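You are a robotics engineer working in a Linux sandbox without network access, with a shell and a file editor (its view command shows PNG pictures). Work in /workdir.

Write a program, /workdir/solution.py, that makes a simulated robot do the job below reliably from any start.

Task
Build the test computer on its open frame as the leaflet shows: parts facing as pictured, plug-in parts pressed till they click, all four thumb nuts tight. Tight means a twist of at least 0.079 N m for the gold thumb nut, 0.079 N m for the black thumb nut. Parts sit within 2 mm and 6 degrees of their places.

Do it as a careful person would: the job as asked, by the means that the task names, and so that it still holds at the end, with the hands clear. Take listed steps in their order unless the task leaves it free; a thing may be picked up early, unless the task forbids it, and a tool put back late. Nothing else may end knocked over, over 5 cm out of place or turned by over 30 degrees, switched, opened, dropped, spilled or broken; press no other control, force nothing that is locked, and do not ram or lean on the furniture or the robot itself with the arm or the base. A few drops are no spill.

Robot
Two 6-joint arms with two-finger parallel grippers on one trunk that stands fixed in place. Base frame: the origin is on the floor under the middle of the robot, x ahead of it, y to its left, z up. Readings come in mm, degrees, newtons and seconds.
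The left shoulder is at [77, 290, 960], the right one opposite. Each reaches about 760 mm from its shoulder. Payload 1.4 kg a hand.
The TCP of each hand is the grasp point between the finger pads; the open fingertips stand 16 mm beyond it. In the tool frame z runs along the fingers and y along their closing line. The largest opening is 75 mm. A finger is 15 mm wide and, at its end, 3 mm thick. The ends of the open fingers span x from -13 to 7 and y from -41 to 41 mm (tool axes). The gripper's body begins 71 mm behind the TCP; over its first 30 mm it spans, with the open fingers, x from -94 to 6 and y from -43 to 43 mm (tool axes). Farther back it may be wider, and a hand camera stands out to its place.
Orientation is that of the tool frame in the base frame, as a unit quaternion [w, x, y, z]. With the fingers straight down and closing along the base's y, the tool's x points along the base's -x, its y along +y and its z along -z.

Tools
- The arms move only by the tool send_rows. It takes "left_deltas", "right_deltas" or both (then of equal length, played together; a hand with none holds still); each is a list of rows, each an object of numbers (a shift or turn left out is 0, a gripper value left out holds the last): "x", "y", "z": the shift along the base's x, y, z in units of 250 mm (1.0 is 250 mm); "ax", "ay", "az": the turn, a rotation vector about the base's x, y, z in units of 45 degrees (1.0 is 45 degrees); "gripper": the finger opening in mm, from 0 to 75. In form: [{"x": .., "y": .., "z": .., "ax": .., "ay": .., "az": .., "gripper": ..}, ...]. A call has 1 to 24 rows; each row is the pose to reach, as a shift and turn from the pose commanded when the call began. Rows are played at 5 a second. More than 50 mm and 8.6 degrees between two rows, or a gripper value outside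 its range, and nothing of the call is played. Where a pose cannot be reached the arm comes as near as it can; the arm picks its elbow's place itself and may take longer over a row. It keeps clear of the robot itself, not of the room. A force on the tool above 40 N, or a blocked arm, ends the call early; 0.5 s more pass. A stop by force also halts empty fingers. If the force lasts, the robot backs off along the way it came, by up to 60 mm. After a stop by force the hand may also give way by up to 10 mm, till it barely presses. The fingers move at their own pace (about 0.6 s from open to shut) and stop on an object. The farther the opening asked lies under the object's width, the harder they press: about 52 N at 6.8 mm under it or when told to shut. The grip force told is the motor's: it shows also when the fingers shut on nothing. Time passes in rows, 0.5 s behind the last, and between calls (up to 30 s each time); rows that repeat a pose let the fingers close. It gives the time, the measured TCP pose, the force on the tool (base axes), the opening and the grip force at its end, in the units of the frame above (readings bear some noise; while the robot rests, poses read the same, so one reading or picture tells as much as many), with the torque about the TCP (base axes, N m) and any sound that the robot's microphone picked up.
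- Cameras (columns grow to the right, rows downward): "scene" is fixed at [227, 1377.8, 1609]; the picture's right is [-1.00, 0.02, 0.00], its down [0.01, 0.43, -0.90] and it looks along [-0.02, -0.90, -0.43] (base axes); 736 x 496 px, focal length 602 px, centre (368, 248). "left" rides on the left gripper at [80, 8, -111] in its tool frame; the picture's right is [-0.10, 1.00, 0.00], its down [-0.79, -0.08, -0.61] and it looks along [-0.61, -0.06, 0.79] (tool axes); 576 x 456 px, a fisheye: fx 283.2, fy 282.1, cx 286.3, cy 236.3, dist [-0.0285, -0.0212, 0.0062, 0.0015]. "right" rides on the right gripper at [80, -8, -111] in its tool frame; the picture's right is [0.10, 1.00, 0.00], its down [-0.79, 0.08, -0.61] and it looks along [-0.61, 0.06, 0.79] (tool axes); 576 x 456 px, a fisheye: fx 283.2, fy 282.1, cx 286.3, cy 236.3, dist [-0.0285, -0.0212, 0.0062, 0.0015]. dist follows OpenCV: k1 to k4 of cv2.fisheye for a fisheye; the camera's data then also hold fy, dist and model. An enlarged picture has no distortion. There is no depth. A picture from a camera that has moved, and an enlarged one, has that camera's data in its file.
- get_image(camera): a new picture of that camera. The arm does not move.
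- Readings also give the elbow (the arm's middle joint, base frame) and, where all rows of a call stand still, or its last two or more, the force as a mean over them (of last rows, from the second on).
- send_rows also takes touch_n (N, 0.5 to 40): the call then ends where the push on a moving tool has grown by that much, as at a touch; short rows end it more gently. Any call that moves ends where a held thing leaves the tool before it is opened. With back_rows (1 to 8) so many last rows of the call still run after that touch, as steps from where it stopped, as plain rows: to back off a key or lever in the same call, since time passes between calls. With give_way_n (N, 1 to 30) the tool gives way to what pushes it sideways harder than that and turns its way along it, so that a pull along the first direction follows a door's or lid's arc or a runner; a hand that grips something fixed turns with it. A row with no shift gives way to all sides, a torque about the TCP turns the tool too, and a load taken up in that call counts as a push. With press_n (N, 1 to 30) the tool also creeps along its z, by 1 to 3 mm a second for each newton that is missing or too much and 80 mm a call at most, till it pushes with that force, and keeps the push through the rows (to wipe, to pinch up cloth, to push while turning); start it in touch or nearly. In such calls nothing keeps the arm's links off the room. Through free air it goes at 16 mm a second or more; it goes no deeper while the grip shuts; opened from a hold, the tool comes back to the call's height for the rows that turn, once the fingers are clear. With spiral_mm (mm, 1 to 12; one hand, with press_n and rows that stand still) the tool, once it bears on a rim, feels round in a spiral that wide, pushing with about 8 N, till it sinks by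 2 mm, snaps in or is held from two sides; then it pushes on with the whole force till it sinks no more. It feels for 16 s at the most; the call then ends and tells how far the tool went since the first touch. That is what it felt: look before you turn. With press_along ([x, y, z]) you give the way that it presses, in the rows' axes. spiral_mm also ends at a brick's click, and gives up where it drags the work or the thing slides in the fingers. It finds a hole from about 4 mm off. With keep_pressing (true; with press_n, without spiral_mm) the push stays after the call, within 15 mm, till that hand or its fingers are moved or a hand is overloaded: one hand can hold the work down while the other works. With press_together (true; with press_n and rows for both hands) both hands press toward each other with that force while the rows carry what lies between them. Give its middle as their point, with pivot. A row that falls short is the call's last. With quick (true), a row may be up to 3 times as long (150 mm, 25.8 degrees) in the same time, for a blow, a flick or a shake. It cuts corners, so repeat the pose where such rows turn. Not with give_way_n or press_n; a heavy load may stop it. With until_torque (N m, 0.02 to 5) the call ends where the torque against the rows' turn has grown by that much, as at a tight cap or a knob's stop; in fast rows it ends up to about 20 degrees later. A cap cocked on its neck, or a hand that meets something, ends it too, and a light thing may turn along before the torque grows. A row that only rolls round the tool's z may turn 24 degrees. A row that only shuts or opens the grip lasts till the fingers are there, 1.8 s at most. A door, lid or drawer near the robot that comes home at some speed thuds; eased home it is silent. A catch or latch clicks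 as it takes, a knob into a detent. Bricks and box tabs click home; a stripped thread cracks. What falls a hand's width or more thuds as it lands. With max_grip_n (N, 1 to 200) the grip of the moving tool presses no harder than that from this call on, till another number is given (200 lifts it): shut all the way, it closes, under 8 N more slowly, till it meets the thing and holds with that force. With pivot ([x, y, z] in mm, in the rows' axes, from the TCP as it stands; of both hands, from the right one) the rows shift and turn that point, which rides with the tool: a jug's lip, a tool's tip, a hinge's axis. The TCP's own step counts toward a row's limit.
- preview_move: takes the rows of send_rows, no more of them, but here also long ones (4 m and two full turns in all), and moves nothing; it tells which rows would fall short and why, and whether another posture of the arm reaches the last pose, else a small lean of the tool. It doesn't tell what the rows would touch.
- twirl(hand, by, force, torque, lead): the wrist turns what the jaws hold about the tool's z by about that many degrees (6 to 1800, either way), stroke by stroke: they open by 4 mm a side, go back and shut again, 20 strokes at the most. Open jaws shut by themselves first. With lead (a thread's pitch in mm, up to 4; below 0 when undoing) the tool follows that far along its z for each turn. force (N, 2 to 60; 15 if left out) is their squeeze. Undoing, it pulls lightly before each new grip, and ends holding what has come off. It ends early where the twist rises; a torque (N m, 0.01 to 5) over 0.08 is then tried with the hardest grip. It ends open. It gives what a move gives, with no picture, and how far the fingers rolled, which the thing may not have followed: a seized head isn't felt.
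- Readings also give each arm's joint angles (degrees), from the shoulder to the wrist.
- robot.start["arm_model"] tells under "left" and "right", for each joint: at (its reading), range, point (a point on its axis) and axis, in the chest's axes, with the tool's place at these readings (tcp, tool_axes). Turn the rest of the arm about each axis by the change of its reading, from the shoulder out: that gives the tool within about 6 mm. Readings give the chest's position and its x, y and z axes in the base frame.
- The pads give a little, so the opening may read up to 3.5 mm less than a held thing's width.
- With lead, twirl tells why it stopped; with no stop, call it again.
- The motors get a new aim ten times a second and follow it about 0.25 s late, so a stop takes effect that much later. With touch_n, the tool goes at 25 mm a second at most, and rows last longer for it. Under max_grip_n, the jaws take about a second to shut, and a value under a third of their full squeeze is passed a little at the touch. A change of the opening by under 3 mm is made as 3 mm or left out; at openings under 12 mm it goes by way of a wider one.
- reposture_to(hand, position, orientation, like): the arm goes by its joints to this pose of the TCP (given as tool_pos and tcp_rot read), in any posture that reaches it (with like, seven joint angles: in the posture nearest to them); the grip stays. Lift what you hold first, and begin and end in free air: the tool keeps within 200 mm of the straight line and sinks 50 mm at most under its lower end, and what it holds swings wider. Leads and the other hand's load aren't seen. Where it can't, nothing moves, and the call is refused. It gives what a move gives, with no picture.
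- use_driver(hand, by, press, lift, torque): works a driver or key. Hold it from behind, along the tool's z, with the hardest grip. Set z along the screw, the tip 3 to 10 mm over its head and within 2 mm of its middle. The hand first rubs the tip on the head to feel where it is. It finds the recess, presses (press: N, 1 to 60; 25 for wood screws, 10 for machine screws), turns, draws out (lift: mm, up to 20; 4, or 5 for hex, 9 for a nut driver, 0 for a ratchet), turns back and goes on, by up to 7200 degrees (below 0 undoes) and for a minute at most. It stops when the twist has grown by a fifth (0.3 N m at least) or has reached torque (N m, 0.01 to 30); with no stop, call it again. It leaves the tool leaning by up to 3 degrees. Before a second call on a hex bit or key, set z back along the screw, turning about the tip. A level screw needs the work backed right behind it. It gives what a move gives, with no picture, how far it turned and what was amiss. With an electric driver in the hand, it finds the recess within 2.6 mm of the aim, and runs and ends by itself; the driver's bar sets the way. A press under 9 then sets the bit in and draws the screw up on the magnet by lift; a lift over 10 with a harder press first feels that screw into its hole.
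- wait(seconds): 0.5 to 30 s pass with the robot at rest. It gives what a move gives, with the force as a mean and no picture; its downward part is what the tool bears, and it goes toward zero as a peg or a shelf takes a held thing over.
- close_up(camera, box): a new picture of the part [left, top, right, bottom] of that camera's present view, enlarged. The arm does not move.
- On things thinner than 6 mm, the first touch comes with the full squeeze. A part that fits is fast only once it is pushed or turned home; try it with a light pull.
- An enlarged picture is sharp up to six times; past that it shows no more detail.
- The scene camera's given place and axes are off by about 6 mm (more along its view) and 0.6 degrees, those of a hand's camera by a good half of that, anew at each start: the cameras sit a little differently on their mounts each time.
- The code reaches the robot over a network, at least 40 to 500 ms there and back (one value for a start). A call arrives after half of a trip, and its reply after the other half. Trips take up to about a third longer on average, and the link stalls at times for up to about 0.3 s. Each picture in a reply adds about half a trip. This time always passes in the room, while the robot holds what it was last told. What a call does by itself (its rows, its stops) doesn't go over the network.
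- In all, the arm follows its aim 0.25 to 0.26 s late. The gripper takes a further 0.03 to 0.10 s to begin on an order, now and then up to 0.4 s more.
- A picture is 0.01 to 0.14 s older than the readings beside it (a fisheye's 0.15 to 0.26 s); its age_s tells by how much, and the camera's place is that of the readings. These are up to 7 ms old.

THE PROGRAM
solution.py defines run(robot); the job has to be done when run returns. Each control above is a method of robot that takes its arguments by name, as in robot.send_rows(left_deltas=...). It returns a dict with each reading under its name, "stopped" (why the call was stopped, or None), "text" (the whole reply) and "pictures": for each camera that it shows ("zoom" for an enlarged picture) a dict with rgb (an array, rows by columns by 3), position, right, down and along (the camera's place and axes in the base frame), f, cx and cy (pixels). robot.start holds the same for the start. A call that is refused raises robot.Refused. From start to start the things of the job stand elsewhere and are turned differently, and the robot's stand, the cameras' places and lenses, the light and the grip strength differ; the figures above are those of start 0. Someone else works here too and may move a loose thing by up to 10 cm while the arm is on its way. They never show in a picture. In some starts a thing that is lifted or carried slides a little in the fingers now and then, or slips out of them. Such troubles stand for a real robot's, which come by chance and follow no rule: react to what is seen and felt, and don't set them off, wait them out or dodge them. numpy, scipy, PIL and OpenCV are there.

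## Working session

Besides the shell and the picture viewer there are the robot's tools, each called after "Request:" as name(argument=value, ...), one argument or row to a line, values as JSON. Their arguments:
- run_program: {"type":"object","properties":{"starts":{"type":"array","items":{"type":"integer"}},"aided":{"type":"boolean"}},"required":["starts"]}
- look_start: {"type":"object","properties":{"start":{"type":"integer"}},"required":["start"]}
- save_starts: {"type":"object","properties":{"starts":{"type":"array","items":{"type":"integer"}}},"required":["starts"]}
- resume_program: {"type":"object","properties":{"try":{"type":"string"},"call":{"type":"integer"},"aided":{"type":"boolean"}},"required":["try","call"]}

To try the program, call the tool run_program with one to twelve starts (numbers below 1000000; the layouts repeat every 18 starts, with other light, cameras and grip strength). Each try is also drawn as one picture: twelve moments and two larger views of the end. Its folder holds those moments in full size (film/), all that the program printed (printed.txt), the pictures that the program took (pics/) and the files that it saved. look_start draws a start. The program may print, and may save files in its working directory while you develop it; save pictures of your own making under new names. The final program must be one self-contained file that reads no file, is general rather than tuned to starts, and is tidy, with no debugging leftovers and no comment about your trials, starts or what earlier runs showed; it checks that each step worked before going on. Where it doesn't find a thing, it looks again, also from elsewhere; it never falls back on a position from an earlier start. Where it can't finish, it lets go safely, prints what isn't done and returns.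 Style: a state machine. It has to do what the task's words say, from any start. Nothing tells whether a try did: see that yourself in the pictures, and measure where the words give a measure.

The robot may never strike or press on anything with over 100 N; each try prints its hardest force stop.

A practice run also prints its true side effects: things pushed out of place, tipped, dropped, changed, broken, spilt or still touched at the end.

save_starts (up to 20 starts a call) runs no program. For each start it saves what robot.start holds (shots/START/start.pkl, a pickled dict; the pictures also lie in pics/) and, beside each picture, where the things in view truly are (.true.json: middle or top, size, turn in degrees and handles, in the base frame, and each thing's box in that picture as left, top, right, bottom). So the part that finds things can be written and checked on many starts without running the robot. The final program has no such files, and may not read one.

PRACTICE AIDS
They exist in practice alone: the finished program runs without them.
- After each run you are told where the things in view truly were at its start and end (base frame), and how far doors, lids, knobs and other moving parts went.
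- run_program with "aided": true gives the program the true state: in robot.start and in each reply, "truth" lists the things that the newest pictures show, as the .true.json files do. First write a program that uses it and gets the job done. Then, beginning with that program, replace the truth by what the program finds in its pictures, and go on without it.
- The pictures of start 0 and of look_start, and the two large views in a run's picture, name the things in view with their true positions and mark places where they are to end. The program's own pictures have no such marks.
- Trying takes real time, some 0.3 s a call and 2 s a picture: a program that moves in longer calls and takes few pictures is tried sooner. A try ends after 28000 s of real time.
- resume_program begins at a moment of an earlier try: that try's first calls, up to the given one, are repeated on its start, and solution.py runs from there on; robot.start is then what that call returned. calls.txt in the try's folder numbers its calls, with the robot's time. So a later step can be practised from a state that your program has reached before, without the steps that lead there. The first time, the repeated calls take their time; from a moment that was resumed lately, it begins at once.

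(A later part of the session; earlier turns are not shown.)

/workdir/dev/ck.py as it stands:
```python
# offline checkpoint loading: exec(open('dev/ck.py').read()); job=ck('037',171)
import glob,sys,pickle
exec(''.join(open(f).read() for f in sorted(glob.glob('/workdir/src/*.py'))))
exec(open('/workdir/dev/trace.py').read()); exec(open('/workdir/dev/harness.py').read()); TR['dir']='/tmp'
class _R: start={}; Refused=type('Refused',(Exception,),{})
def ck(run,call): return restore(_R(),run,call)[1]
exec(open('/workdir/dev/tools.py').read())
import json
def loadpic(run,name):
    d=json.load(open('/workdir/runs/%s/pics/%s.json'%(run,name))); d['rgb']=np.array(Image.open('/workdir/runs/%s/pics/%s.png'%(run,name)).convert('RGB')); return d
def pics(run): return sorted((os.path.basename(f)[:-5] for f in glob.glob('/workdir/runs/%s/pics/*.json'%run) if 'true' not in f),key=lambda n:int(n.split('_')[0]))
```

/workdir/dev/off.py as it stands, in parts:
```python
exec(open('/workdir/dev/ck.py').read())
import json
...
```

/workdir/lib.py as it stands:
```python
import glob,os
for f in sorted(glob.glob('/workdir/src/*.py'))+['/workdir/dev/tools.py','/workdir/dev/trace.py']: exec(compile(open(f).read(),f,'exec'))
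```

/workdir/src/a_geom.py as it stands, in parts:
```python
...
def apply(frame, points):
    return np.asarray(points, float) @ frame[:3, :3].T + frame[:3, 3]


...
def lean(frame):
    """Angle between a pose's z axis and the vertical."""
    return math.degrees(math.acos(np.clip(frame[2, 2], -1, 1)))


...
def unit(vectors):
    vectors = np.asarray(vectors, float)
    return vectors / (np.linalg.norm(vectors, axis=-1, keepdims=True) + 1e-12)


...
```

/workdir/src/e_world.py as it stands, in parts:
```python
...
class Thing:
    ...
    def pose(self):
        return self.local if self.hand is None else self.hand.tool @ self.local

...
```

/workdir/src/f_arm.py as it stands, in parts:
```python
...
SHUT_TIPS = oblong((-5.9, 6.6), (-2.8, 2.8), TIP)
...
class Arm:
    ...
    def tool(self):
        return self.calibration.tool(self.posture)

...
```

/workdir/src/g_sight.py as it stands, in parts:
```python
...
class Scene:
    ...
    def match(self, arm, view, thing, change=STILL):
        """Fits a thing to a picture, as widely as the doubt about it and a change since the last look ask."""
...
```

```bash
cd /workdir && cat dev/harness.py dev/go.py; ls dev; cat dev/sim.py
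```

```text
import io, sys, types
class Proxy:
    def __init__(s,robot,n=0): s.t=0; s.text=robot.start.get('text',''); s._r=robot; s.n=n; s.start=robot.start; s.Refused=robot.Refused
    def __getattr__(s,name):
        if name.startswith('_'): raise AttributeError(name)
        f=getattr(s._r,name)
        def g(**k):
            s.n+=1; r=f(**k); s.t=r.get('t',s.t); s.text=r.get('text','')
            h=[l for l in r.get('text','').splitlines() if l.startswith('heard')]
            if h or r.get('stopped') or 'out of reach' in r.get('text',''): print('   #%d %s %s %s'%(s.n,name,h,r.get('stopped')),[l for l in r['text'].splitlines() if 'reach' in l or 'body' in l])
            return r
        return g
G=globals()
class Pk(pickle.Pickler):
    def persistent_id(s,o):
        if isinstance(o,Proxy): return 'robot'
        if isinstance(o,type) and G.get(o.__name__) is o and o.__module__==G['__name__']: return 'class:'+o.__name__
        if 'Kind' in G and isinstance(o,Kind) and getattr(o,'key',None): return 'kind:'+o.key
        if isinstance(o,np.ndarray) and o.size>200000: return 'none'
        if isinstance(o,Relief): return 'none'
class Up(pickle.Unpickler):
    def persistent_load(s,p):
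        if p=='robot': return s.robot
        if p=='none': return None
        if p.startswith('kind:'): return s.kinds[p[5:]]
        return G[p[6:]]
def save(robot,obj,tag=''):
    for n,k in obj.scene.kinds.items(): k.key=n
    with open('ck%04d.pkl'%robot.n,'wb') as f: Pk(f).dump((obj,TR['n']))
    open('ck%04d.txt'%robot.n,'w').write(robot.text)
    print('== checkpoint',robot.n,tag)
def restore(robot,run,call):
    robot=Proxy(robot,call)
    u=Up(open(glob.glob('/workdir/runs/%s*/ck%04d.pkl'%(run,call))[0],'rb')); u.robot=robot; u.kinds=catalogue()
    obj,TR['n']=u.load()
    obj.scene.__dict__.pop('bare',None); obj.scene.bench.shape=joined([(obj.scene.mat,pose()),*trays()])
    for t in obj.scene.things:
        if getattr(t,'last',None) is not None and t.last.ndim==1: t.last=pose(t.last)
    for o,d in [(obj,dict(failed=None,start_afresh=False,hand=None,lookouts=20,examinations=0,coaxings=0,set_aside=[]))]+[(t,dict(last=None,certain=True)) for t in obj.scene.things]+EXTRA(obj):
        for k,v in d.items(): o.__dict__.setdefault(k,v)
    if not hasattr(obj.scene,'ear'):
        obj.scene.ear=Ear(); obj.scene.fitted={}; obj.pressed_again=[]
        for a in obj.arms: a.ear=obj.scene.ear
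    for t in obj.scene.things:
        if t is not obj.scene.computer: t.shape=t.kind.shape
    return robot,obj
import glob
def where(scene):
    for t in scene.things: print('  %-14s'%t.name,None if t.local is None else ((t.middle-scene.bench.pose[:3,3]).round(1).tolist(),round(heading(t.pose)),round(lean(t.pose))),t.seen)
def rel(K,thing,local):
    d=inverse(K.scene.computer.pose@local)@thing.pose; return 'rel %s %s'%(d[:3,3].round(2),turn_of(d).round(1))
def snap(K,A,points,margin=20):
    v=K.scene.zoom(A,points,margin); TR['n']+=1; cv2.imwrite('m%03d.jpg'%TR['n'],np.clip(v.rgb,0,255).astype(np.uint8)[::-1,::-1,::-1]); print('snap',TR['n'])

def drive(robot,job,until=None,stop_on_trouble=True,skip=(),patience=99,cap=4200):
    """runs the state machine with checkpoints"""
    t0=time.time()
    while job.state is not None:
        st=job.state
        if st=='choose' and job.troubles>=patience and job.steps:
            s=job.steps.pop(0); print('!!!! GIVING UP',s.name); job.troubles,job.searches,job.coaxings,job.shunned,job.start_afresh=0,0,0,[],True
            if s.name=='cooler': job.steps.pop(0)
            if s.name=='mainboard': return
        while job.state=='choose' and job.steps and job.steps[0].name in skip: job.steps.pop(0)
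        if st not in('choose',): save(robot,job,'%s %s t=%.0f real=%.0f'%(st,job.thing and job.thing.name,robot.t,time.time()-t0))
        if until and until(job): return
        if time.time()-t0>cap: print('!!!! TIME CAP'); return
        if st=='recover' and stop_on_trouble: return
        job.advance()
    print('END calls',robot.n,'t',robot.t,'real %.0f cpu %.0f'%(time.time()-t0,time.process_time()))
def fresh(job,keep=False):
    """new step definitions for a restored job"""
    new=seats(job.scene.computer); n=len(job.steps); 
    new=new[len(new)-n:]
    if n and job.goal is job.steps[0]:
        new[0].local=job.goal.local; new[0].__dict__.update({k:v for k,v in job.goal.__dict__.items() if k in('fast','snug')}); job.goal=new[0]
    job.steps=new

def EXTRA(job): return [(a,dict(watching=False,clicked=False)) for a in job.arms]+[(s,dict(hardest=0.,turned=0.,slant=0.)) for s in job.steps]
def which(robot,options):
    """the (run, call) among some that this resumed start is"""
    best=None
    for run,call in options:
        lines=open(glob.glob('/workdir/runs/%s*/calls.txt'%run)[0]).read().splitlines()
        t=[float(l.split()[1]) for l in lines if l.split()[0]==str(call)]
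        f=glob.glob('/workdir/runs/%s*/ck%04d.txt'%(run,call))
        if 't' in robot.start and t: d=abs(robot.start['t']-t[0])
        elif f:
            import difflib; d=1-difflib.SequenceMatcher(None,open(f[0]).read(),robot.start.get('text','')).ratio()
        else: d=50
        if best is None or d<best[0]: best=d,run,call
    print('resuming',best); return best[1:]
OPT={}
import re
def start_number():
    m=re.search(r'start(\d+)',os.getcwd()); print('cwd',os.getcwd()); return int(m.group(1)) if m else -1
DROPS={}; RNG=np.random.default_rng(5); JOB=[None]
_carry=Skills.carry_to
def _carry_to(K,arm,thing,seat):
    if thing.name not in DROPS: return _carry(K,arm,thing,seat)
    if DROPS[thing.name]>0:
        DROPS[thing.name]-=1; K.make_way(arm)
        q=within_range(arm.calibration.exact(K.place(seat)@pose((0,0,seat.rim+16))@inverse(thing.local)))
        rows=arm.timed(arm.commands(K.planner.way(arm,q)),30.); k=RNG.integers(1,max(2,int(.6*len(rows))))
        arm.play(rows[:k]); p=thing.middle
        arm.play(rows[k:k+2]+rows[k+1:k+2],min(75.,arm.opening+14)); arm.goal=arm.posture.q.copy()
        raise Trouble('DROP %s at %s'%(thing.name,p.round()))
    if not OPT.get('only') or thing.name=='mainboard': return _carry(K,arm,thing,seat)
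    job=JOB[0]; print('RECOVERED',thing.name); job.steps[:]=[s for s in job.steps if s.name!=thing.name]
    job.troubles,job.searches,job.coaxings,job.shunned=-1,0,0,[]
    K.lay_down(arm); raise Trouble('next')
Skills.carry_to=_carry_to
ALL={'mainboard':1,'gold nut':2,'processor':2,'contact frame':2,'heat sink':2,'black nut':1,'power module':1,'memory':2,'cooler':1,'fan':1,'button':1,'drive':2,'card':2}
def run(robot):
    start_number()
    if 'at' in OPT:
        robot,job=restore(robot,*(which(robot,OPT['at']) if isinstance(OPT['at'],list) else OPT['at'])); fresh(job)
        if 'state' in OPT: job.state=OPT['state']
        if 'prep' in OPT: OPT['prep'](job)
    else:
        robot=Proxy(robot); job=Job(robot)
    JOB[0]=job
    if 'per' in OPT:
        job.advance(); OPT.update(OPT['per'](job.scene.bench.pose[:2,3],job.scene.computer))
    DROPS.update(OPT.get('drops',{}))
    drive(robot,job,until=OPT.get('until'),stop_on_trouble=OPT.get('stop',False),skip=OPT.get('skip',()),patience=OPT.get('patience',99),cap=OPT.get('cap',5400))
base0.py
base1.py
board.pkl
cal1.py
cal2.py
cal_013_start0.pkl
cal_013_start15.pkl
ck.py
cmp.py
ed.py
fake.py
falls.py
fan_data.py
fitmodel.py
go.py
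harness.py
kin.py
layouts.py
m_board.py
m_cpu.py
m_finger.py
m_frame.py
m_small.py
m_trayb.py
off.py
raw.py
rend.py
replay.py
rests.py
sim.py
sim_fan.py
t_bench.py
t_fan.py
t_find.py
t_hole.py
t_twin.py
tools.py
trace.py
trayb.pkl
x1.py
x2.py
x3.py
x4.py
x_drag.py
x_j3.py
x_push.py
x_push2.py
x_push3.py
x_stretch.py
y1.py
y2.py
y3.py
y4.py
y5.py
y6.py
z1.py
z2.py
"""ideal execution of the whole plan in a true layout: sim.py N.. """
exec(open('/workdir/lib.py').read())
import json,sys,os
TR['quiet']=True
NAMES={'bare mainboard':'mainboard','black thumb nut':'black nut','gold thumb nut':'gold nut','chipset heat sink':'heat sink','contact frame':'contact frame','cooler fan':'fan','open test frame':'frame','start button module':'button','tower cooler':'cooler'}
MORE={4:[('gold nut',621,83)],6:[('gold nut',627,28),('gold nut',635,197)],8:[('gold nut',748,117),('black nut',735,46)]}
def truth(s):
    seen={}
    for c in ('scene','left','right'):
        for t in json.load(open(f'/workdir/shots/{s}/pics/000_{c}.true.json'))['things']: seen[(t['name'],tuple(t['centre']))]=t
    return list(seen.values())
class R0:
    Refused=type('Refused',(Exception,),{})
def world(s):
    R=R0(); R.start=pickle.load(open(f'/workdir/shots/{s}/start.pkl','rb')); job=Job(R); S=job.scene; T=truth(s)
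    B=[t for t in T if 'mainboard' in t['name']][0]['centre']; Z=np.zeros((6,6))
    S.bench.put(pose((B[0],B[1],740)),Z)
    for th,(n,st,_) in zip(S.things,STORED): th.put(S.bench.pose@st,Z)
    for t in T:
        n=NAMES.get(t['name'])
        if n in(None,'mainboard'): continue
        th=[x for x in S.named(n) if x.local is None or 'nut' not in n]
        if not th: continue
        th=th[0]; A=rz(t['yaw']+90)@ry(-t['tilt']); mid=(-16,0,53) if n=='cooler' else th.shape.middle
        P=pose(np.array(t['centre'])-A@mid,A)
        if n=='frame' or 'nut' in n or n=='heat sink': P[2,3]=740 if t['centre'][2]-t['size'][2]/2<742 else 744
        th.put(P,Z)
    for n,x,y in MORE.get(s,()):
        th=[x for x in S.named(n) if x.local is None]
        if th: th[0].put(pose((x,y,740)),Z)
    k=0
    for th in S.things:
        if th.local is None: print('  (missing',th.name,')'); th.put(pose((B[0]-150+40*k,B[1]+135,740))@th.kind.rests[0],Z); k+=1
    for a in S.arms: a.oriented=True; a.goal=a.resting.copy(); a.posture.q=a.resting.copy(); a.opening=75.
    job.state='choose'; job.lookouts=99
    cal={'far':(-16,4,12,-5.),'near':(23,-5,0,5.)}.get(os.environ.get('CAL'))
    for a in S.arms if cal else ():
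        a.calibration.values[:3]=cal[:3]; a.calibration.values[9]=cal[3]
    return job
LAND=lambda th,F:F
def at(arm,tool): arm.goal=within_range(arm.calibration.exact(tool)); arm.posture.q=arm.goal.copy()
def desc(arm,tool):
    q=arm.calibration.exact(tool); return '%s%.0f/%.0f'%(arm.side[0],(180-lean(tool))*(-1 if tool[2,0]>0.02 else 1),q[2])
def play(job,verbose=True,only=None):
    S=job.scene; K=job.skills; Z=np.zeros((6,6)); out=[]; n=0
    def goto(arm,tool,opening=None):
        o=S.arms[arm is S.arms[0]]
        if opening is not None: arm.opening=opening
        if o.load is None: o.goal=o.resting.copy(); o.posture.q=o.resting.copy()
        K.planner.way(arm,within_range(arm.calibration.exact(tool))); at(arm,tool)
    while job.steps and n<400:
        st,m,th=job.state,job.move,job.thing; n+=1
        try:
            if st in('choose','arrange','coax','make_room'):
                t=time.time(); job.state=getattr(job,st)(); t=time.time()-t
                if t>8: out.append('[%s %.0fs]'%(st,t))
                continue
            job.state='choose'
            if st=='pick':
                goto(m.arm,th.pose@m.grasp@backed(55),m.opening); out.append('\n  %s(%.0f): pick w%.0f %s'%(th.name,m.cost,m.width,desc(m.arm,th.pose@m.grasp)))
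                at(m.arm,raised(th.pose@m.grasp,35)); th.put(inverse(m.grasp),Z,m.arm); th.width=m.arm.opening=m.width; m.arm.load=th
            elif st=='put_down' or st=='deliver' and isinstance(job.goal,Aside):
                goto(m.arm,raised(m.place,22)@m.grasp); out.append('down@%d,%d l%.0f %s'%(*m.place[:2,3],lean(m.place),desc(m.arm,m.place@m.grasp))); th.put(settled(th.kind,m.place,apply(m.place,th.shape.corners)[:,2].min()),Z); m.arm.load=None; at(m.arm,m.place@m.grasp@backed(55))
            elif st=='hand_over':
                g=th.hand; goto(g,m.place@inverse(th.local)); out.append('over %s -> w%.0f %s'%(desc(g,m.place@inverse(th.local)),m.width,desc(m.arm,m.place@m.grasp)))
                goto(m.arm,m.place@m.grasp@pose((0,0,-55)),m.opening); at(m.arm,m.place@m.grasp); g.load=None; th.put(inverse(m.grasp),Z,m.arm); m.arm.load=th; th.width=m.arm.opening=m.width
                at(g,g.tool@pose((0,0,-55))); K.planner.way(g,g.resting); g.goal=g.resting.copy(); g.posture.q=g.resting.copy()
            elif st=='deliver':
                seat=job.goal; seat.local=inverse(S.computer.pose)@m.place; goto(m.arm,raised(m.place,seat.rim+16)@m.grasp); out.append('SEAT %s gap%.0f'%(desc(m.arm,m.place@m.grasp),(m.opening-m.width)/2))
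                if seat.plugged: out.append('%.0fN'%m.arm.strength(m.arm.calibration.exact(m.place@m.grasp),inverse(m.grasp)[:3,3]))
                if False:
                    o=K.other(m.arm); p=K.planner.vantage(o,th)
                    if p is None: out.append('NOWIT')
                    else: E=o.chain.tool(p[-1])@o.calibration.mount; o.lens.eye=E; out.append('wit%.1f/%.1f'%(abs(E[:3,2]@m.arm.tool[:3,1]),S.exposure(o.lens,th)))
                th.put(m.place,Z); m.arm.load=None; at(m.arm,raised(m.place@m.grasp,50))
                if seat.screwed: _,e,a=max((K.strokes(x,th,seat) for x in S.arms),key=lambda o:o[0]); out.append('stroke%d tilt%.0f'%(a,180-lean(e)))
                elif seat.plugged:
                    try: a,g,o,_=K.planner.prod(th,th.pose,0); out.append('prod '+desc(a,th.pose@g)+'o%d=%.0fN'%(o,a.strength(a.calibration.exact(th.pose@g),(0,0,TIP))))
                    except Trouble: out.append('NOPROD')
                K.join(th,seat); job.steps.pop(0); job.coaxings=0
            elif st=='draw': S.computer.put(m.place,Z); out.append('draw%d'%norm(m.shift))
            elif st=='drag':
                goto(m.arm,raised(th.pose@m.grasp,30),m.opening); out.append('\n  drag %s %s o%d %s'%(th.name,m.shift[:2].round(),m.opening,desc(m.arm,th.pose@m.grasp))); th.put(LAND(th,m.place),Z); at(m.arm,raised(m.place@m.grasp,45))
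            elif st=='shove':
                goto(m.arm,raised(th.pose@m.grasp,40),0.); out.append('\n  shove %s at %s by %s turn %.0f %s c%.0f'%(th.name,apply(m.grasp,(0,0,TIP)).round(),m.shift[:2].round(),turn_of(m.place@inverse(th.pose))[2],desc(m.arm,th.pose@m.grasp),m.cost)); at(m.arm,raised(shifted(th.pose@m.grasp,m.shift),60)); th.put(m.place,Z)
            elif st=='tip_up':
                tools=m.place@tipping_path(m.grasp)[0]; out.append('tip@%d,%d h%d flip%d %s'%(*(m.place-S.bench.pose)[:2,3],heading(m.place),m.grasp,desc(m.arm,tools[0]))); goto(m.arm,raised(tools[0],40),m.opening)
                th.put(m.place@pose((8.5,0,40),ry(90)@max(SQUARE_TURNS,key=lambda a:np.sum(a*(inverse(m.place)@th.pose)[:3,:3]))),Z); at(m.arm,raised(tools[-1],45))
            else: raise Trouble('state '+st)
        except Trouble as e:
            out.append('\n  !!! %s %s: %s'%(st,job.thing and job.thing.name,e)); job.state='choose'; job.coaxings=0
            if job.pulls: job.pulls=0; continue
            seat=job.steps.pop(0)
            for a in S.arms:
                a.load=None; a.goal=a.resting.copy(); a.posture.q=a.resting.copy()
            if job.thing in S.things: K.join(job.thing,seat)
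    return ' '.join(out)
if __name__=='__main__':
    for s in map(int,sys.argv[1:]):
        t=time.time(); job=world(s); txt=play(job); open('/tmp/sim%d%s.txt'%(s,os.environ.get('CAL','')),'w').write('L%d %.0fs frame@%s\n%s\n'%(s,time.time()-t,job.scene.computer.pose[:2,3].round(),txt))
```

```bash
cd /workdir && cat > /tmp/e2.py <<'EOF'
exec(open('/workdir/dev/ck.py').read())
np.set_printoptions(precision=1,suppress=True,linewidth=200)
for f in sorted(glob.glob('/workdir/runs/0[56]*/printed.txt')):
    L=open(f).read().splitlines(); run=f.split('/')[-2]
    for i,l in enumerate(L):
        m=re.match(r'== checkpoint (\d+) drag (.*?) t=',l)
        if not m: continue
        rest=[]
        for x in L[i+1:i+16]:
            if x.startswith('=='): break
            rest.append(x)
        d=[x for x in rest if x.startswith('dragged')]
        if not d: continue
        after=[x for x in rest[rest.index(d[0]):] if ' meas ' in x]
        try: job=ck(run,int(m.group(1)))
        except Exception as e: print(run,m.group(1),'ERR',e); continue
        t=job.thing; mv=job.move; tool=t.pose@mv.grasp
        tips=apply(tool,SHUT_TIPS); low=tips[tips[:,2]<tips[:,2].min()+.3].mean(0)
        way=unit(mv.shift); ahead=unit(tool[:3,2]*(1,1,0))
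        roll=math.degrees(math.atan2(tool[2,1],-tool[2,0]))
        top=apply(t.pose,t.shape.corners)[:,2].max()
        print(run,m.group(1),t.name,'p%.0f roll%.0f o%.0f ahead.way%.1f off%.0f dz%.1f'%(180-lean(tool),roll,mv.opening,ahead@way,(low-t.middle)@way,low[2]-top),d[0][8:62],'|',after[0][18:75] if after else '')
EOF
OMP_NUM_THREADS=1 python3 /tmp/e2.py 2>&1 | cut -c1-230
```

```text
050_start25 624 power module p30 roll-60 o0 ahead.way-0.3 off-0 dz-8.9 [-18.3   10.45   0.  ] [-35.03   9.57 -12.67] [1.7 0.  | ule  BAD q0.36 s0.25 c0.51 n551 su1.6 tw[-12.3  -0.6  -0.
050_start28 1319 drive p15 roll-115 o0 ahead.way0.0 off-0 dz-5.9 [ 0.37 20.34  0.  ] [ 3.31 16.56 -0.11] [-1.3 -2.7  6. |      ok  q0.54 s0.44 c0.67 n416 su1.4 tw[ 0.7  2.4  1.9 -
051_start27 715 memory p15 roll90 o0 ahead.way-0.7 off-0 dz-0.3 [-18.64  32.05   0.  ] [-49.09  48.23 -24.73] [ 0.7 -0 |      BAD q0.26 s0.43 c0.15 n639 su2.8 tw[-15.2  16.   -0.
051_start27 850 fan p45 roll-90 o0 ahead.way1.0 off-25 dz-2.0 [ 29.94 -14.7    0.  ] [ 31.78 -17.41  -1.54] [-2.2 -0 |      ok  q0.71 s0.77 c0.66 n431 su2.9 tw[-22.1   6.9  -0.
051_start27 861 fan p45 roll-90 o0 ahead.way1.0 off-13 dz-3.1 [ 21.5  -11.86   0.  ] [ 23.51 -16.61  -1.41] [-2.2  0 |      ok  q0.68 s0.75 c0.62 n543 su2.8 tw[-19.8  11.4  -0.
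051_start27 872 fan p45 roll-90 o0 ahead.way1.0 off-13 dz-2.8 [ 19.35 -11.23   0.  ] [ 18.41 -15.29  -1.11] [-3.3  0 |      ok  q0.67 s0.74 c0.61 n529 su2.5 tw[-17.5   9.5  -0.
051_start27 882 fan p45 roll-90 o0 ahead.way1.0 off-10 dz-2.7 [22.07 -9.34  0.  ] [ 24.53 -12.6   -1.32] [-3.   0.1  |      ok  q0.65 s0.71 c0.60 n537 su2.6 tw[-19.2   8.9  -0.
051_start27 892 fan p45 roll-90 o0 ahead.way1.0 off-11 dz-2.6 [18.78 -8.85  0.  ] [ 21.9  -12.9   -0.69] [0.7 1.1 5. |      ok  q0.67 s0.72 c0.62 n546 su2.5 tw[-18.3   8.8  -0.
051_start27 902 fan p45 roll-90 o0 ahead.way1.0 off-11 dz-2.5 [17.85 -8.67  0.  ] [ 21.38 -13.46  -1.24] [-2.4  0.7  |      ok  q0.67 s0.73 c0.61 n529 su2.4 tw[-17.6   9.   -0.
051_start27 912 fan p45 roll-90 o0 ahead.way0.8 off-19 dz-2.2 [ 22.12 -23.87   0.  ] [ 22.87 -31.58  -1.63] [-1.9  1 |      ok  q0.66 s0.77 c0.57 n462 su3.8 tw[-20.9  23.   -0.
051_start27 922 fan p45 roll-90 o0 ahead.way0.7 off-1 dz-3.3 [ 20.31 -22.56   0.  ] [ 20.16 -32.15  -1.63] [-3.1  1 |      ok  q0.63 s0.76 c0.51 n384 su3.9 tw[-21.9  22.8  -0.
051_start27 932 fan p45 roll-90 o0 ahead.way0.6 off-3 dz-3.2 [ 21.42 -27.3    0.  ] [ 19.91 -37.72  -1.66] [-1.   0 |      ok  q0.65 s0.78 c0.54 n360 su4.5 tw[-23.3  27.7  -0.
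051_start27 942 fan p45 roll-90 o0 ahead.way0.9 off-18 dz-2.5 [ 22.57 -22.01   0.  ] [ 24.48 -30.24  -1.35] [-1.4  0 |      ok  q0.64 s0.76 c0.54 n495 su3.6 tw[-19.5  21.2   0.
051_start27 952 fan p45 roll-90 o0 ahead.way0.6 off-4 dz-3.4 [ 19.33 -25.81   0.  ] [ 21.32 -37.19  -1.57] [-1.4  1 |      ok  q0.64 s0.78 c0.52 n400 su3.9 tw[-20.2  24.7  -0.
051_start27 962 fan p45 roll-90 o0 ahead.way0.6 off-3 dz-3.2 [ 19.61 -24.15   0.  ] [ 19.41 -34.36  -1.64] [-1.6  1 |      ok  q0.63 s0.79 c0.50 n386 su4.0 tw[-21.1  24.7  -0.
051_start27 973 fan p45 roll-90 o0 ahead.way0.6 off-2 dz-3.5 [ 20.52 -24.15   0.  ] [ 23.55 -35.86  -1.34] [-0.9 -0 |      ok  q0.65 s0.78 c0.54 n395 su3.9 tw[-21.5  23.2  -0.
051_start27 983 fan p45 roll-90 o0 ahead.way0.7 off-1 dz-3.5 [ 20.82 -22.64   0.  ] [ 21.57 -30.66  -1.24] [-2.6  1 |      ok  q0.67 s0.79 c0.57 n378 su3.5 tw[-17.8  21.6  -1.
051_start27 993 fan p45 roll-90 o0 ahead.way0.6 off-3 dz-2.7 [ 17.17 -21.07   0.  ] [ 19.1  -31.26  -1.54] [-0.1  0 |      ok  q0.65 s0.78 c0.53 n393 su3.2 tw[-16.7  19.9  -0.
051_start27 1003 fan p45 roll-90 o0 ahead.way0.6 off-2 dz-2.8 [ 16.3  -19.46   0.  ] [ 16.29 -30.1   -1.  ] [-0.3 -0 |      ok  q0.66 s0.77 c0.56 n398 su3.1 tw[-16.   19.6  -0.
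051_start27 1014 fan p45 roll-90 o0 ahead.way0.6 off-3 dz-2.8 [ 15.61 -19.14   0.  ] [ 16.83 -29.88  -0.52] [-0.7  0 |      ok  q0.65 s0.74 c0.57 n413 su3.0 tw[-14.9  19.4  -0.
051_start27 1025 fan p45 roll-90 o0 ahead.way0.6 off-3 dz-2.7 [ 14.56 -18.96   0.  ] [ 14.49 -29.24  -1.36] [-1.9  1 |      ok  q0.63 s0.75 c0.53 n414 su2.8 tw[-13.6  17.6  -0.
051_start27 1035 fan p45 roll-90 o0 ahead.way0.3 off-11 dz-2.6 [  8.19 -22.22   0.  ] [  9.18 -36.21  -0.95] [-1.2  1 |      ok  q0.66 s0.71 c0.61 n327 su2.7 tw[-6.5 20.3 -0.2 -
051_start27 1078 fan p55 roll0 o0 ahead.way-0.2 off18 dz-1.1 [  2.34 -79.87   0.  ] [-17.23 -67.56 -27.77] [-2.7  4 |      BAD q0.14 s0.09 c0.21 n409 su4.5 tw[ -5.1  18.7   0.
051_start27 1095 fan p45 roll90 o0 ahead.way0.5 off25 dz-2.3 [  9.2  -28.98   0.  ] [ -7.28 -37.64 -25.26] [-2.3  1 |      ok  q0.76 s0.73 c0.79 n596 su3.0 tw[-7.9 22.8  0.6  
051_start27 1106 fan p45 roll90 o0 ahead.way0.5 off25 dz-2.0 [  8.01 -32.17   0.  ] [ -8.61 -43.52 -26.12] [-3.   2 |      ok  q0.77 s0.73 c0.82 n603 su3.1 tw[-7.5 24.2  0.2  
051_start27 1118 fan p55 roll-0 o54 ahead.way0.0 off-0 dz-1.4 [  2.35 -68.47   0.  ] [-18.85 -76.4  -25.41] [-5.   2 |      BAD q0.25 s0.18 c0.33 n462 su3.8 tw[ -6.4  26.3  -0.
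051_start27 1406 card p45 roll-60 o0 ahead.way1.0 off-0 dz-14.8 [ 71.42 -40.83   0.  ] [ 60.14 -24.37 -37.61] [-1.8  1 |      BAD q0.07 s0.14 c0.03 n463 su1.6 tw[  7.6   4.7   1.
051_start27 1421 card p45 roll-60 o0 ahead.way1.0 off-0 dz-10.8 [ 65.06 -35.49   0.  ] [ 54.81 -18.47 -34.61] [-1.8  1 |      BAD q0.11 s0.16 c0.08 n565 su3.2 tw[ -3.3  16.8  -0.
051_start27 1436 card p30 roll60 o0 ahead.way0.9 off-9 dz-11.0 [23.91 -9.18  0.  ] [ 25.    -8.69 -16.97] [-1.8  0.7  |      ok  q0.55 s0.68 c0.45 n402 su3.5 tw[-26.2   8.9  -0.
051_start27 1448 card p45 roll-60 o0 ahead.way1.0 off-0 dz-10.6 [ 70.61 -38.61   0.  ] [ 58.89 -24.15 -36.59] [-1.4  0 |      BAD q0.10 s0.19 c0.05 n593 su1.2 tw[-6.8  4.5 -0.9  
051_start27 1471 card p55 roll0 o0 ahead.way-0.1 off-0 dz-12.8 [ 25.38 -19.7    0.  ] [ 30.55 -45.4  -28.83] [-1.7  0 |      ok  q0.59 s0.64 c0.54 n483 su4.6 tw[-25.2  23.2   2.
051_start27 1483 card p45 roll-60 o0 ahead.way-0.2 off17 dz-13.5 [ 25.35 -22.15   0.  ] [ 25.85 -39.9  -15.36] [-2.3  0 |      ok  q0.72 s0.82 c0.63 n246 su4.8 tw[-27.2  22.7   3.
051_start27 1495 card p30 roll-60 o0 ahead.way1.0 off-12 dz-16.1 [ 22.73 -11.51   0.  ] [ 17.43  -5.53 -21.04] [0.7 0.1 |      BAD q0.44 s0.63 c0.31 n599 su3.4 tw[-23.9  13.3   0.
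051_start27 1511 card p30 roll-60 o0 ahead.way0.9 off-12 dz-15.0 [ 24.21 -12.47   0.  ] [ 23.38 -10.41 -18.49] [-2.   0 |      ok  q0.47 s0.63 c0.35 n587 su3.4 tw[-25.9  10.6  -0.
051_start27 1522 card p45 roll-60 o0 ahead.way1.0 off0 dz-13.9 [ 65.12 -35.28   0.  ] [ 56.11 -18.47 -34.62] [-1.   2 |      BAD q0.14 s0.17 c0.12 n542 su3.7 tw[ -6.2  17.2  -0.
052_start26 260 gold nut p64 roll60 o0 ahead.way-1.0 off-15 dz-3.1 [-34.79  14.44   0.  ] [-35.35  13.13  -0.33] [ 0.8 -1 |      ok  q0.72 s0.73 c0.71 n242 su1.0 tw[ 2.7 -4.6 -0.6  
052_start26 589 black nut p64 roll60 o0 ahead.way-1.0 off-15 dz-3.1 [-24.15  27.19   0.  ] [-26.2   25.    -0.55] [ 2.8 -2 |      ok  q0.49 s0.78 c0.31 n230 su0.8 tw[-0.5 -4.4 -0.2  
052_start26 600 black nut p55 roll60 o0 ahead.way-0.9 off-15 dz-5.1 [-29.61  34.04   0.  ] [-28.87  31.72  -0.64] [ 0.9 -2 |      ok  q0.60 s0.79 c0.45 n260 su0.9 tw[ 1.3 -5.1 -0.4 -
052_start51 1029 button p30 roll-90 o0 ahead.way0.2 off-5 dz-0.0 [-24.42  77.38   0.  ] [-35.18  84.3   -1.48] [-0.4 -0 |      ok  q0.50 s0.59 c0.42 n451 su2.5 tw[ 12.4   2.1  -2.
054_start30 178 button p30 roll-60 o0 ahead.way-0.9 off-5 dz-0.0 [-58.26   8.6    0.  ] [-58.37   7.2    0.46] [2.3 0.4 |      ok  q0.62 s0.78 c0.48 n437 su2.9 tw[19.9 -5.   1.7  
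054_start30 190 button p15 roll-60 o0 ahead.way-0.7 off-5 dz-0.1 [-68.51   4.76   0.  ] [-67.84   1.99  -0.79] [2.1 0.4 |      ok  q0.69 s0.75 c0.63 n376 su0.7 tw[ 5.  -1.7  0.1  
055_start45 757 fan p45 roll-90 o20 ahead.way1.0 off-48 dz-9.8 [ 30.1  -16.06   0.  ] [ 32.77 -18.82  -0.8 ] [-1.1 -0 |      ok  q0.81 s0.84 c0.79 n433 su1.5 tw[-7.6  1.1 -1.2 -
055_start45 769 fan p45 roll-90 o20 ahead.way1.0 off-46 dz-9.8 [12.17 -6.16  0.  ] [13.05 -9.02 -0.92] [-3.   0.3  3. |      ok  q0.74 s0.74 c0.74 n386 su0.9 tw[-5.9  3.  -0.6 -
055_start45 783 fan p45 roll-90 o20 ahead.way0.6 off-56 dz-10.1 [ 10.56 -27.96   0.  ] [  8.92 -36.28  -1.02] [-1.6  1 |      ok  q0.75 s0.80 c0.70 n434 su2.9 tw[ 4.3 -4.2 -3.4 -
055_start45 813 fan p45 roll90 o20 ahead.way-0.7 off53 dz-10.0 [-24.91 -42.53   0.  ] [-20.59 -42.23  -1.28] [3.5 2.  |      ok  q0.78 s0.84 c0.73 n507 su1.2 tw[ 5.2 -4.8 -0.6  
055_start45 828 fan p45 roll90 o20 ahead.way-0.9 off52 dz-10.0 [-45.17 -20.31   0.  ] [-43.79 -20.14  -1.62] [1.8 1.5 |      ok  q0.76 s0.82 c0.71 n446 su2.1 tw[  8.1  -7.8  -1.
055_start45 838 fan p30 roll90 o0 ahead.way-1.0 off26 dz-0.7 [-38.25   7.56   0.  ] [-37.52   6.84  -1.29] [ 3.  -0 |      ok  q0.73 s0.75 c0.72 n471 su0.4 tw[ 1.1  2.8 -0.2 -
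055_start45 848 fan p30 roll-0 o54 ahead.way-1.0 off-0 dz-0.1 [-126.21   -2.73    0.  ] [-131.34   -0.38   -1.98] [  |      ok  q0.71 s0.77 c0.66 n394 su1.1 tw[ 5.4  3.4 -1.2  
055_start45 862 fan p0 roll-60 o54 ahead.way0.0 off-0 dz-0.1 [-80.69   1.9    0.  ] [-83.77   4.01  -0.63] [2.4 0.8 |      ok  q0.74 s0.75 c0.74 n498 su0.8 tw[ 4.8  1.7 -0.3  
056_start69 293 fan p55 roll90 o20 ahead.way-0.6 off29 dz-10.7 [-19.94 -28.18   0.  ] [-15.21 -29.34  -0.77] [2.3 1.2 |      ok  q0.72 s0.79 c0.66 n326 su1.5 tw[-11.5  -0.9   0.
056_start69 309 fan p45 roll-90 o20 ahead.way-0.7 off23 dz-9.7 [-18.79 -39.11   0.  ] [-21.69 -35.73  -7.86] [3.8 2.6 |      ok  q0.79 s0.82 c0.75 n389 su3.7 tw[14.7 23.6 -2.6 -
056_start69 322 fan p45 roll-90 o20 ahead.way-0.7 off25 dz-9.3 [-20.2  -37.65   0.  ] [-24.08 -30.45  -8.72] [2.7 3.6 |      ok  q0.80 s0.83 c0.77 n366 su5.1 tw[19.2 37.5  0.5 -
056_start69 334 fan p45 roll-90 o20 ahead.way-0.6 off21 dz-9.2 [-18.22 -40.91   0.  ] [-21.8  -32.9   -8.84] [1.4 2.8 |      ok  q0.81 s0.82 c0.79 n366 su5.5 tw[18.1 41.4  0.2  
056_start69 348 fan p45 roll-90 o20 ahead.way-0.7 off26 dz-9.2 [-22.29 -39.67   0.  ] [-22.31 -43.81  -0.95] [0.6 1.8 |      ok  q0.77 s0.73 c0.81 n448 su1.2 tw[ 5.4  7.5  1.1 -
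056_start69 360 fan p45 roll-90 o0 ahead.way-0.6 off-9 dz-0.5 [-19.8 -42.2   0. ] [-14.95 -39.08  19.25] [-3.6  1.2  |      ok  q0.80 s0.80 c0.80 n388 su4.3 tw[30.  18.8 -0.   
056_start69 372 fan p45 roll-90 o20 ahead.way-0.7 off38 dz-9.1 [-13.97 -12.95   0.  ] [-12.04 -13.61  -1.04] [2.6 2.  |      ok  q0.82 s0.85 c0.79 n416 su0.8 tw[ 4.9  1.9 -0.1  
056_start69 382 fan p55 roll-90 o0 ahead.way-0.4 off15 dz-0.4 [-19.71 -26.73   0.  ] [-21.02 -29.59  -0.45] [2.5 1.1 |      ok  q0.82 s0.84 c0.80 n346 su0.6 tw[ 3.2 -0.8 -0.8 -
056_start69 396 fan p45 roll-90 o20 ahead.way-0.3 off-3 dz-9.4 [-13.39 -19.22   0.  ] [-16.69 -26.8   -0.41] [1.6 0.3 |      ok  q0.75 s0.75 c0.76 n357 su0.7 tw[ 4.8 -1.4  0.7 -
056_start69 408 fan p45 roll90 o20 ahead.way-0.7 off40 dz-9.4 [-39.48 -63.68   0.  ] [-44.27 -51.62  -8.03] [2.5 3.1 |      BAD q0.18 s0.12 c0.26 n406 su4.4 tw[ 24.6  15.1   2.
056_start69 426 fan p45 roll90 o20 ahead.way-0.7 off39 dz-9.6 [-32.54 -59.48   0.  ] [-37.9  -69.51  -8.67] [0.3 1.6 |      ok  q0.72 s0.73 c0.70 n355 su1.5 tw[11.3 -0.8 -0.4 -
056_start69 438 fan p45 roll90 o20 ahead.way-1.0 off45 dz-9.8 [-45.99 -14.27   0.  ] [-48.1  -11.97  -7.79] [3.8 2.1 |      ok  q0.75 s0.78 c0.72 n344 su6.2 tw[48.6 13.3  0.1 -
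056_start69 450 fan p45 roll90 o20 ahead.way-1.0 off45 dz-9.7 [-47.02 -13.04   0.  ] [-52.31 -17.97  -8.53] [ 2.2 -0 |      ok  q0.76 s0.79 c0.72 n336 su1.9 tw[14.8  5.2  0.3 -
056_start69 460 fan p30 roll90 o0 ahead.way-1.0 off26 dz-0.6 [-124.29   -5.1     0.  ] [-124.56   -4.3     1.05] [2 |      ok  q0.74 s0.76 c0.71 n444 su1.0 tw[ 2.6 -2.9  1.7 -
056_start69 472 fan p30 roll-0 o54 ahead.way-1.0 off0 dz-0.1 [-121.64    2.55    0.  ] [-122.22    0.24    0.97] [  |      ok  q0.73 s0.76 c0.69 n438 su0.7 tw[ 3.2 -1.2  1.  -
056_start69 683 button p30 roll-90 o0 ahead.way0.4 off-5 dz-0.0 [-2.96 40.4   0.  ] [26.32 13.25 31.69] [-4.8 -5.2 12. |      BAD q0.00 s0.00 c0.00 n0 su0.0 tw[0. 0. 0. 0. 0. 0.]
056_start69 709 button p30 roll-90 o0 ahead.way0.3 off-5 dz-0.0 [ 2.03 61.53  0.  ] [ 2.97 72.48 -0.59] [ 0.9 -0.8  4. |      ok  q0.66 s0.73 c0.60 n410 su1.9 tw[13.1  3.6  0.6  
056_start69 726 button p30 roll-115 o0 ahead.way-0.2 off-5 dz-0.0 [-27.56  56.56   0.  ] [-31.82  65.1  -12.92] [-1.5 -1 |      BAD q0.00 s0.00 c0.02 n385 su0.0 tw[-0.1 -0.3 -0.  -
056_start69 750 button p30 roll-115 o0 ahead.way-0.4 off-5 dz-0.3 [-30.91  40.61   0.  ] [-49.41  56.99 -16.4 ] [ 0.4 -0 |      BAD q0.01 s0.00 c0.02 n455 su0.1 tw[-0.5  0.1 -0.  -
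056_start69 771 button p30 roll-115 o0 ahead.way-0.9 off-5 dz-0.0 [-68.67  12.38   0.  ] [-67.39  12.3   -1.3 ] [ 2.5 -0 |      ok  q0.67 s0.77 c0.59 n395 su1.2 tw[ 8.6 -0.4 -1.2 -
056_start69 787 button p30 roll-60 o0 ahead.way-0.5 off-5 dz-0.1 [-43.65  10.66   0.  ] [-44.18  11.25  -0.6 ] [ 0.9 -0 |      ok  q0.69 s0.76 c0.62 n332 su1.0 tw[ 2.9  0.7 -1.   
056_start69 799 button p15 roll-60 o0 ahead.way-0.6 off-5 dz-0.2 [-47.99  -5.24   0.  ] [-60.65 -11.36 -14.51] [1.8 1.1 |      BAD q0.18 s0.09 c0.34 n354 su3.4 tw[ 7.8 25.9  1.1 -
060_start35 170 fan p0 roll-55 o54 ahead.way-0.0 off0 dz-0.3 [16.92 45.74  0.  ] [17.96 47.57 -0.14] [-0.5 -1.9  6. |      ok  q0.76 s0.82 c0.70 n410 su0.8 tw[ 0.3 -0.3 -0.6 -
060_start35 180 fan p0 roll-29 o54 ahead.way-0.0 off0 dz-0.3 [ 4.54 95.34  0.  ] [  2.6  100.68  -0.29] [-1.5 -0.8  |      ok  q0.67 s0.65 c0.69 n404 su0.4 tw[-0.9  2.5  0.  -
060_start35 191 fan p0 roll-27 o54 ahead.way-0.0 off0 dz-0.2 [19.77 20.29  0.  ] [22.58 22.46 -0.25] [-0.8 -0.7  6. |      ok  q0.67 s0.64 c0.70 n382 su0.4 tw[ 2.5  1.6  0.  -
060_start35 495 black nut p64 roll60 o0 ahead.way-1.0 off-15 dz-3.1 [-25.89  13.61   0.  ] [-27.86  11.72  -0.7 ] [1.9 0.3 |      ok  q0.52 s0.78 c0.35 n256 su0.9 tw[-0.6  1.2  1.   
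060_start35 509 black nut p30 roll-90 o0 ahead.way-0.8 off-5 dz-0.1 [-34.3   -5.58   0.  ] [-30.38  -7.47  -0.09] [3.6 0.8 |      ok  q0.57 s0.69 c0.47 n327 su1.2 tw[ 9.3 -1.8  0.1 -
060_start35 525 black nut p30 roll-90 o0 ahead.way-0.8 off-5 dz-0.1 [-28.93   1.67   0.  ] [-23.73  -2.78  -1.3 ] [ 5.2 -0 |      ok  q0.56 s0.66 c0.47 n307 su2.2 tw[  6.4 -16.9   0.
063_start21 734 fan p0 roll143 o54 ahead.way0.0 off-0 dz-3.4 [   2.06 -116.66    0.  ] [   7.89 -117.45    0.21] [- |      ok  q0.77 s0.72 c0.82 n494 su3.6 tw[ 3.5  1.1  1.   
063_start21 747 fan p0 roll68 o54 ahead.way0.0 off0 dz-1.5 [ 35.63 -15.85   0.  ] [ 42.42 -17.39  -1.4 ] [-1.6  1 |      ok  q0.68 s0.64 c0.74 n609 su2.3 tw[ 2.6 -3.9 -1.8 -
063_start21 849 button p45 roll60 o0 ahead.way-1.0 off-5 dz-0.0 [-123.9     1.76    0.  ] [-139.47    3.74  -15.34] [  |      BAD q0.01 s0.00 c0.01 n367 su0.8 tw[-4.2 -4.7 -0.1 -
063_start21 868 button p30 roll-115 o0 ahead.way-0.8 off-5 dz-0.0 [-70.67 -30.14   0.  ] [-62.89 -28.88  -1.1 ] [1.7 1.  |      ok  q0.61 s0.70 c0.53 n426 su1.2 tw[  2.7   3.1  -0.
063_start21 880 button p15 roll-90 o0 ahead.way-0.8 off-5 dz-0.1 [-32.6   26.99   0.  ] [-36.69  24.32  -0.96] [ 1.7 -0 |      ok  q0.63 s0.64 c0.63 n447 su0.7 tw[-1.  -4.   1.1  
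064_start31 661 fan p0 roll-38 o54 ahead.way0.0 off-0 dz-0.1 [ 0.87 26.33  0.  ] [ 4.38 24.74  0.58] [ 0.2 -2.6  7. |      ok  q0.79 s0.80 c0.77 n400 su1.9 tw[  3.1  -0.8   1.
064_start31 672 fan p0 roll-36 o54 ahead.way0.0 off0 dz-0.1 [0.58 6.58 0.  ] [1.68 9.82 0.34] [-0.4 -1.8  6.4] |      ok  q0.74 s0.78 c0.70 n329 su1.9 tw[  1.6  -5.5   1.
064_start31 682 fan p0 roll-40 o54 ahead.way0.0 off-0 dz-0.0 [-1.3  5.4  0. ] [-0.35  8.68  0.55] [ 0.9 -2.8  4.8] |      ok  q0.79 s0.77 c0.80 n332 su1.7 tw[  2.9  -4.5   0.
064_start31 692 fan p0 roll-36 o54 ahead.way0.0 off0 dz-0.1 [1.31 4.41 0.  ] [ 2.19 10.45 -0.02] [-2.  -1.8  4. ] |      ok  q0.78 s0.78 c0.79 n347 su1.7 tw[  0.5  -3.4   0.
064_start31 702 fan p0 roll-39 o54 ahead.way0.0 off0 dz-0.1 [-0.33  3.38  0.  ] [1.36 9.   0.32] [ 0.  -2.8  6.3] |      ok  q0.77 s0.77 c0.76 n345 su1.5 tw[  2.6  -2.7   0.
064_start31 713 fan p0 roll-43 o54 ahead.way0.0 off-0 dz-0.1 [1.58 2.6  0.  ] [2.57 9.44 0.32] [-1.6 -1.   3.5] |      ok  q0.75 s0.77 c0.74 n358 su1.6 tw[  0.1  -1.8   0.
064_start31 724 fan p0 roll-67 o54 ahead.way0.0 off0 dz-0.1 [-0.02  1.82  0.  ] [0.42 5.99 0.46] [ 0.  -2.   5.4] |      ok  q0.81 s0.82 c0.80 n339 su1.4 tw[  1.1  -1.    0.
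064_start31 735 fan p0 roll-77 o54 ahead.way-0.0 off-0 dz-0.1 [-0.97  0.94  0.  ] [-3.22 -0.01  0.76] [ 0.2 -3.   8. |      ok  q0.78 s0.81 c0.75 n414 su1.2 tw[  0.2   0.5   0.
064_start31 745 fan p0 roll-54 o54 ahead.way-0.0 off0 dz-0.1 [-0.18 -0.49  0.  ] [ 0.79 -9.48  0.  ] [0.1 0.6 5. ] |      ok  q0.76 s0.75 c0.77 n441 su1.5 tw[ -0.3  -2.9  -0.
064_start36 681 fan p0 roll46 o54 ahead.way0.0 off-0 dz-2.6 [ -1.17 -23.01   0.  ] [ -8.61 -29.73  -2.44] [ 0.9 -0 |      ok  q0.74 s0.72 c0.75 n438 su3.1 tw[-3.3 -3.6 -1.9 -
064_start38 715 black nut p64 roll60 o0 ahead.way-1.0 off-5 dz-0.0 [-46.46  51.4    0.  ] [-59.39  49.32 -13.24] [ 2.  -1 |      BAD q0.26 s0.29 c0.24 n167 su6.5 tw[ 29.1 -24.6  10.
064_start38 752 black nut p64 roll-60 o0 ahead.way-0.8 off-5 dz-0.2 [-47.94  33.51   0.  ] [-55.22  29.23 -12.42] [ 3.7 -1 |      BAD q0.00 s0.00 c0.00 n202 su0.0 tw[ 0.   0.1  0.  -
064_start38 771 black nut p64 roll-60 o0 ahead.way-0.7 off-5 dz-0.2 [-48.62  54.24   0.  ] [-54.43  48.79 -12.23] [ 2.9 -2 |      BAD q0.00 s0.00 c0.00 n256 su0.1 tw[-0.7 -0.  -0.1  
064_start38 821 black nut p64 roll60 o0 ahead.way-1.0 off-5 dz-0.1 [-49.73  54.18   0.  ] [-57.24  51.05 -11.78] [ 2.3 -2 |      BAD q0.23 s0.22 c0.24 n152 su5.4 tw[ 25.9 -17.4   9.
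```

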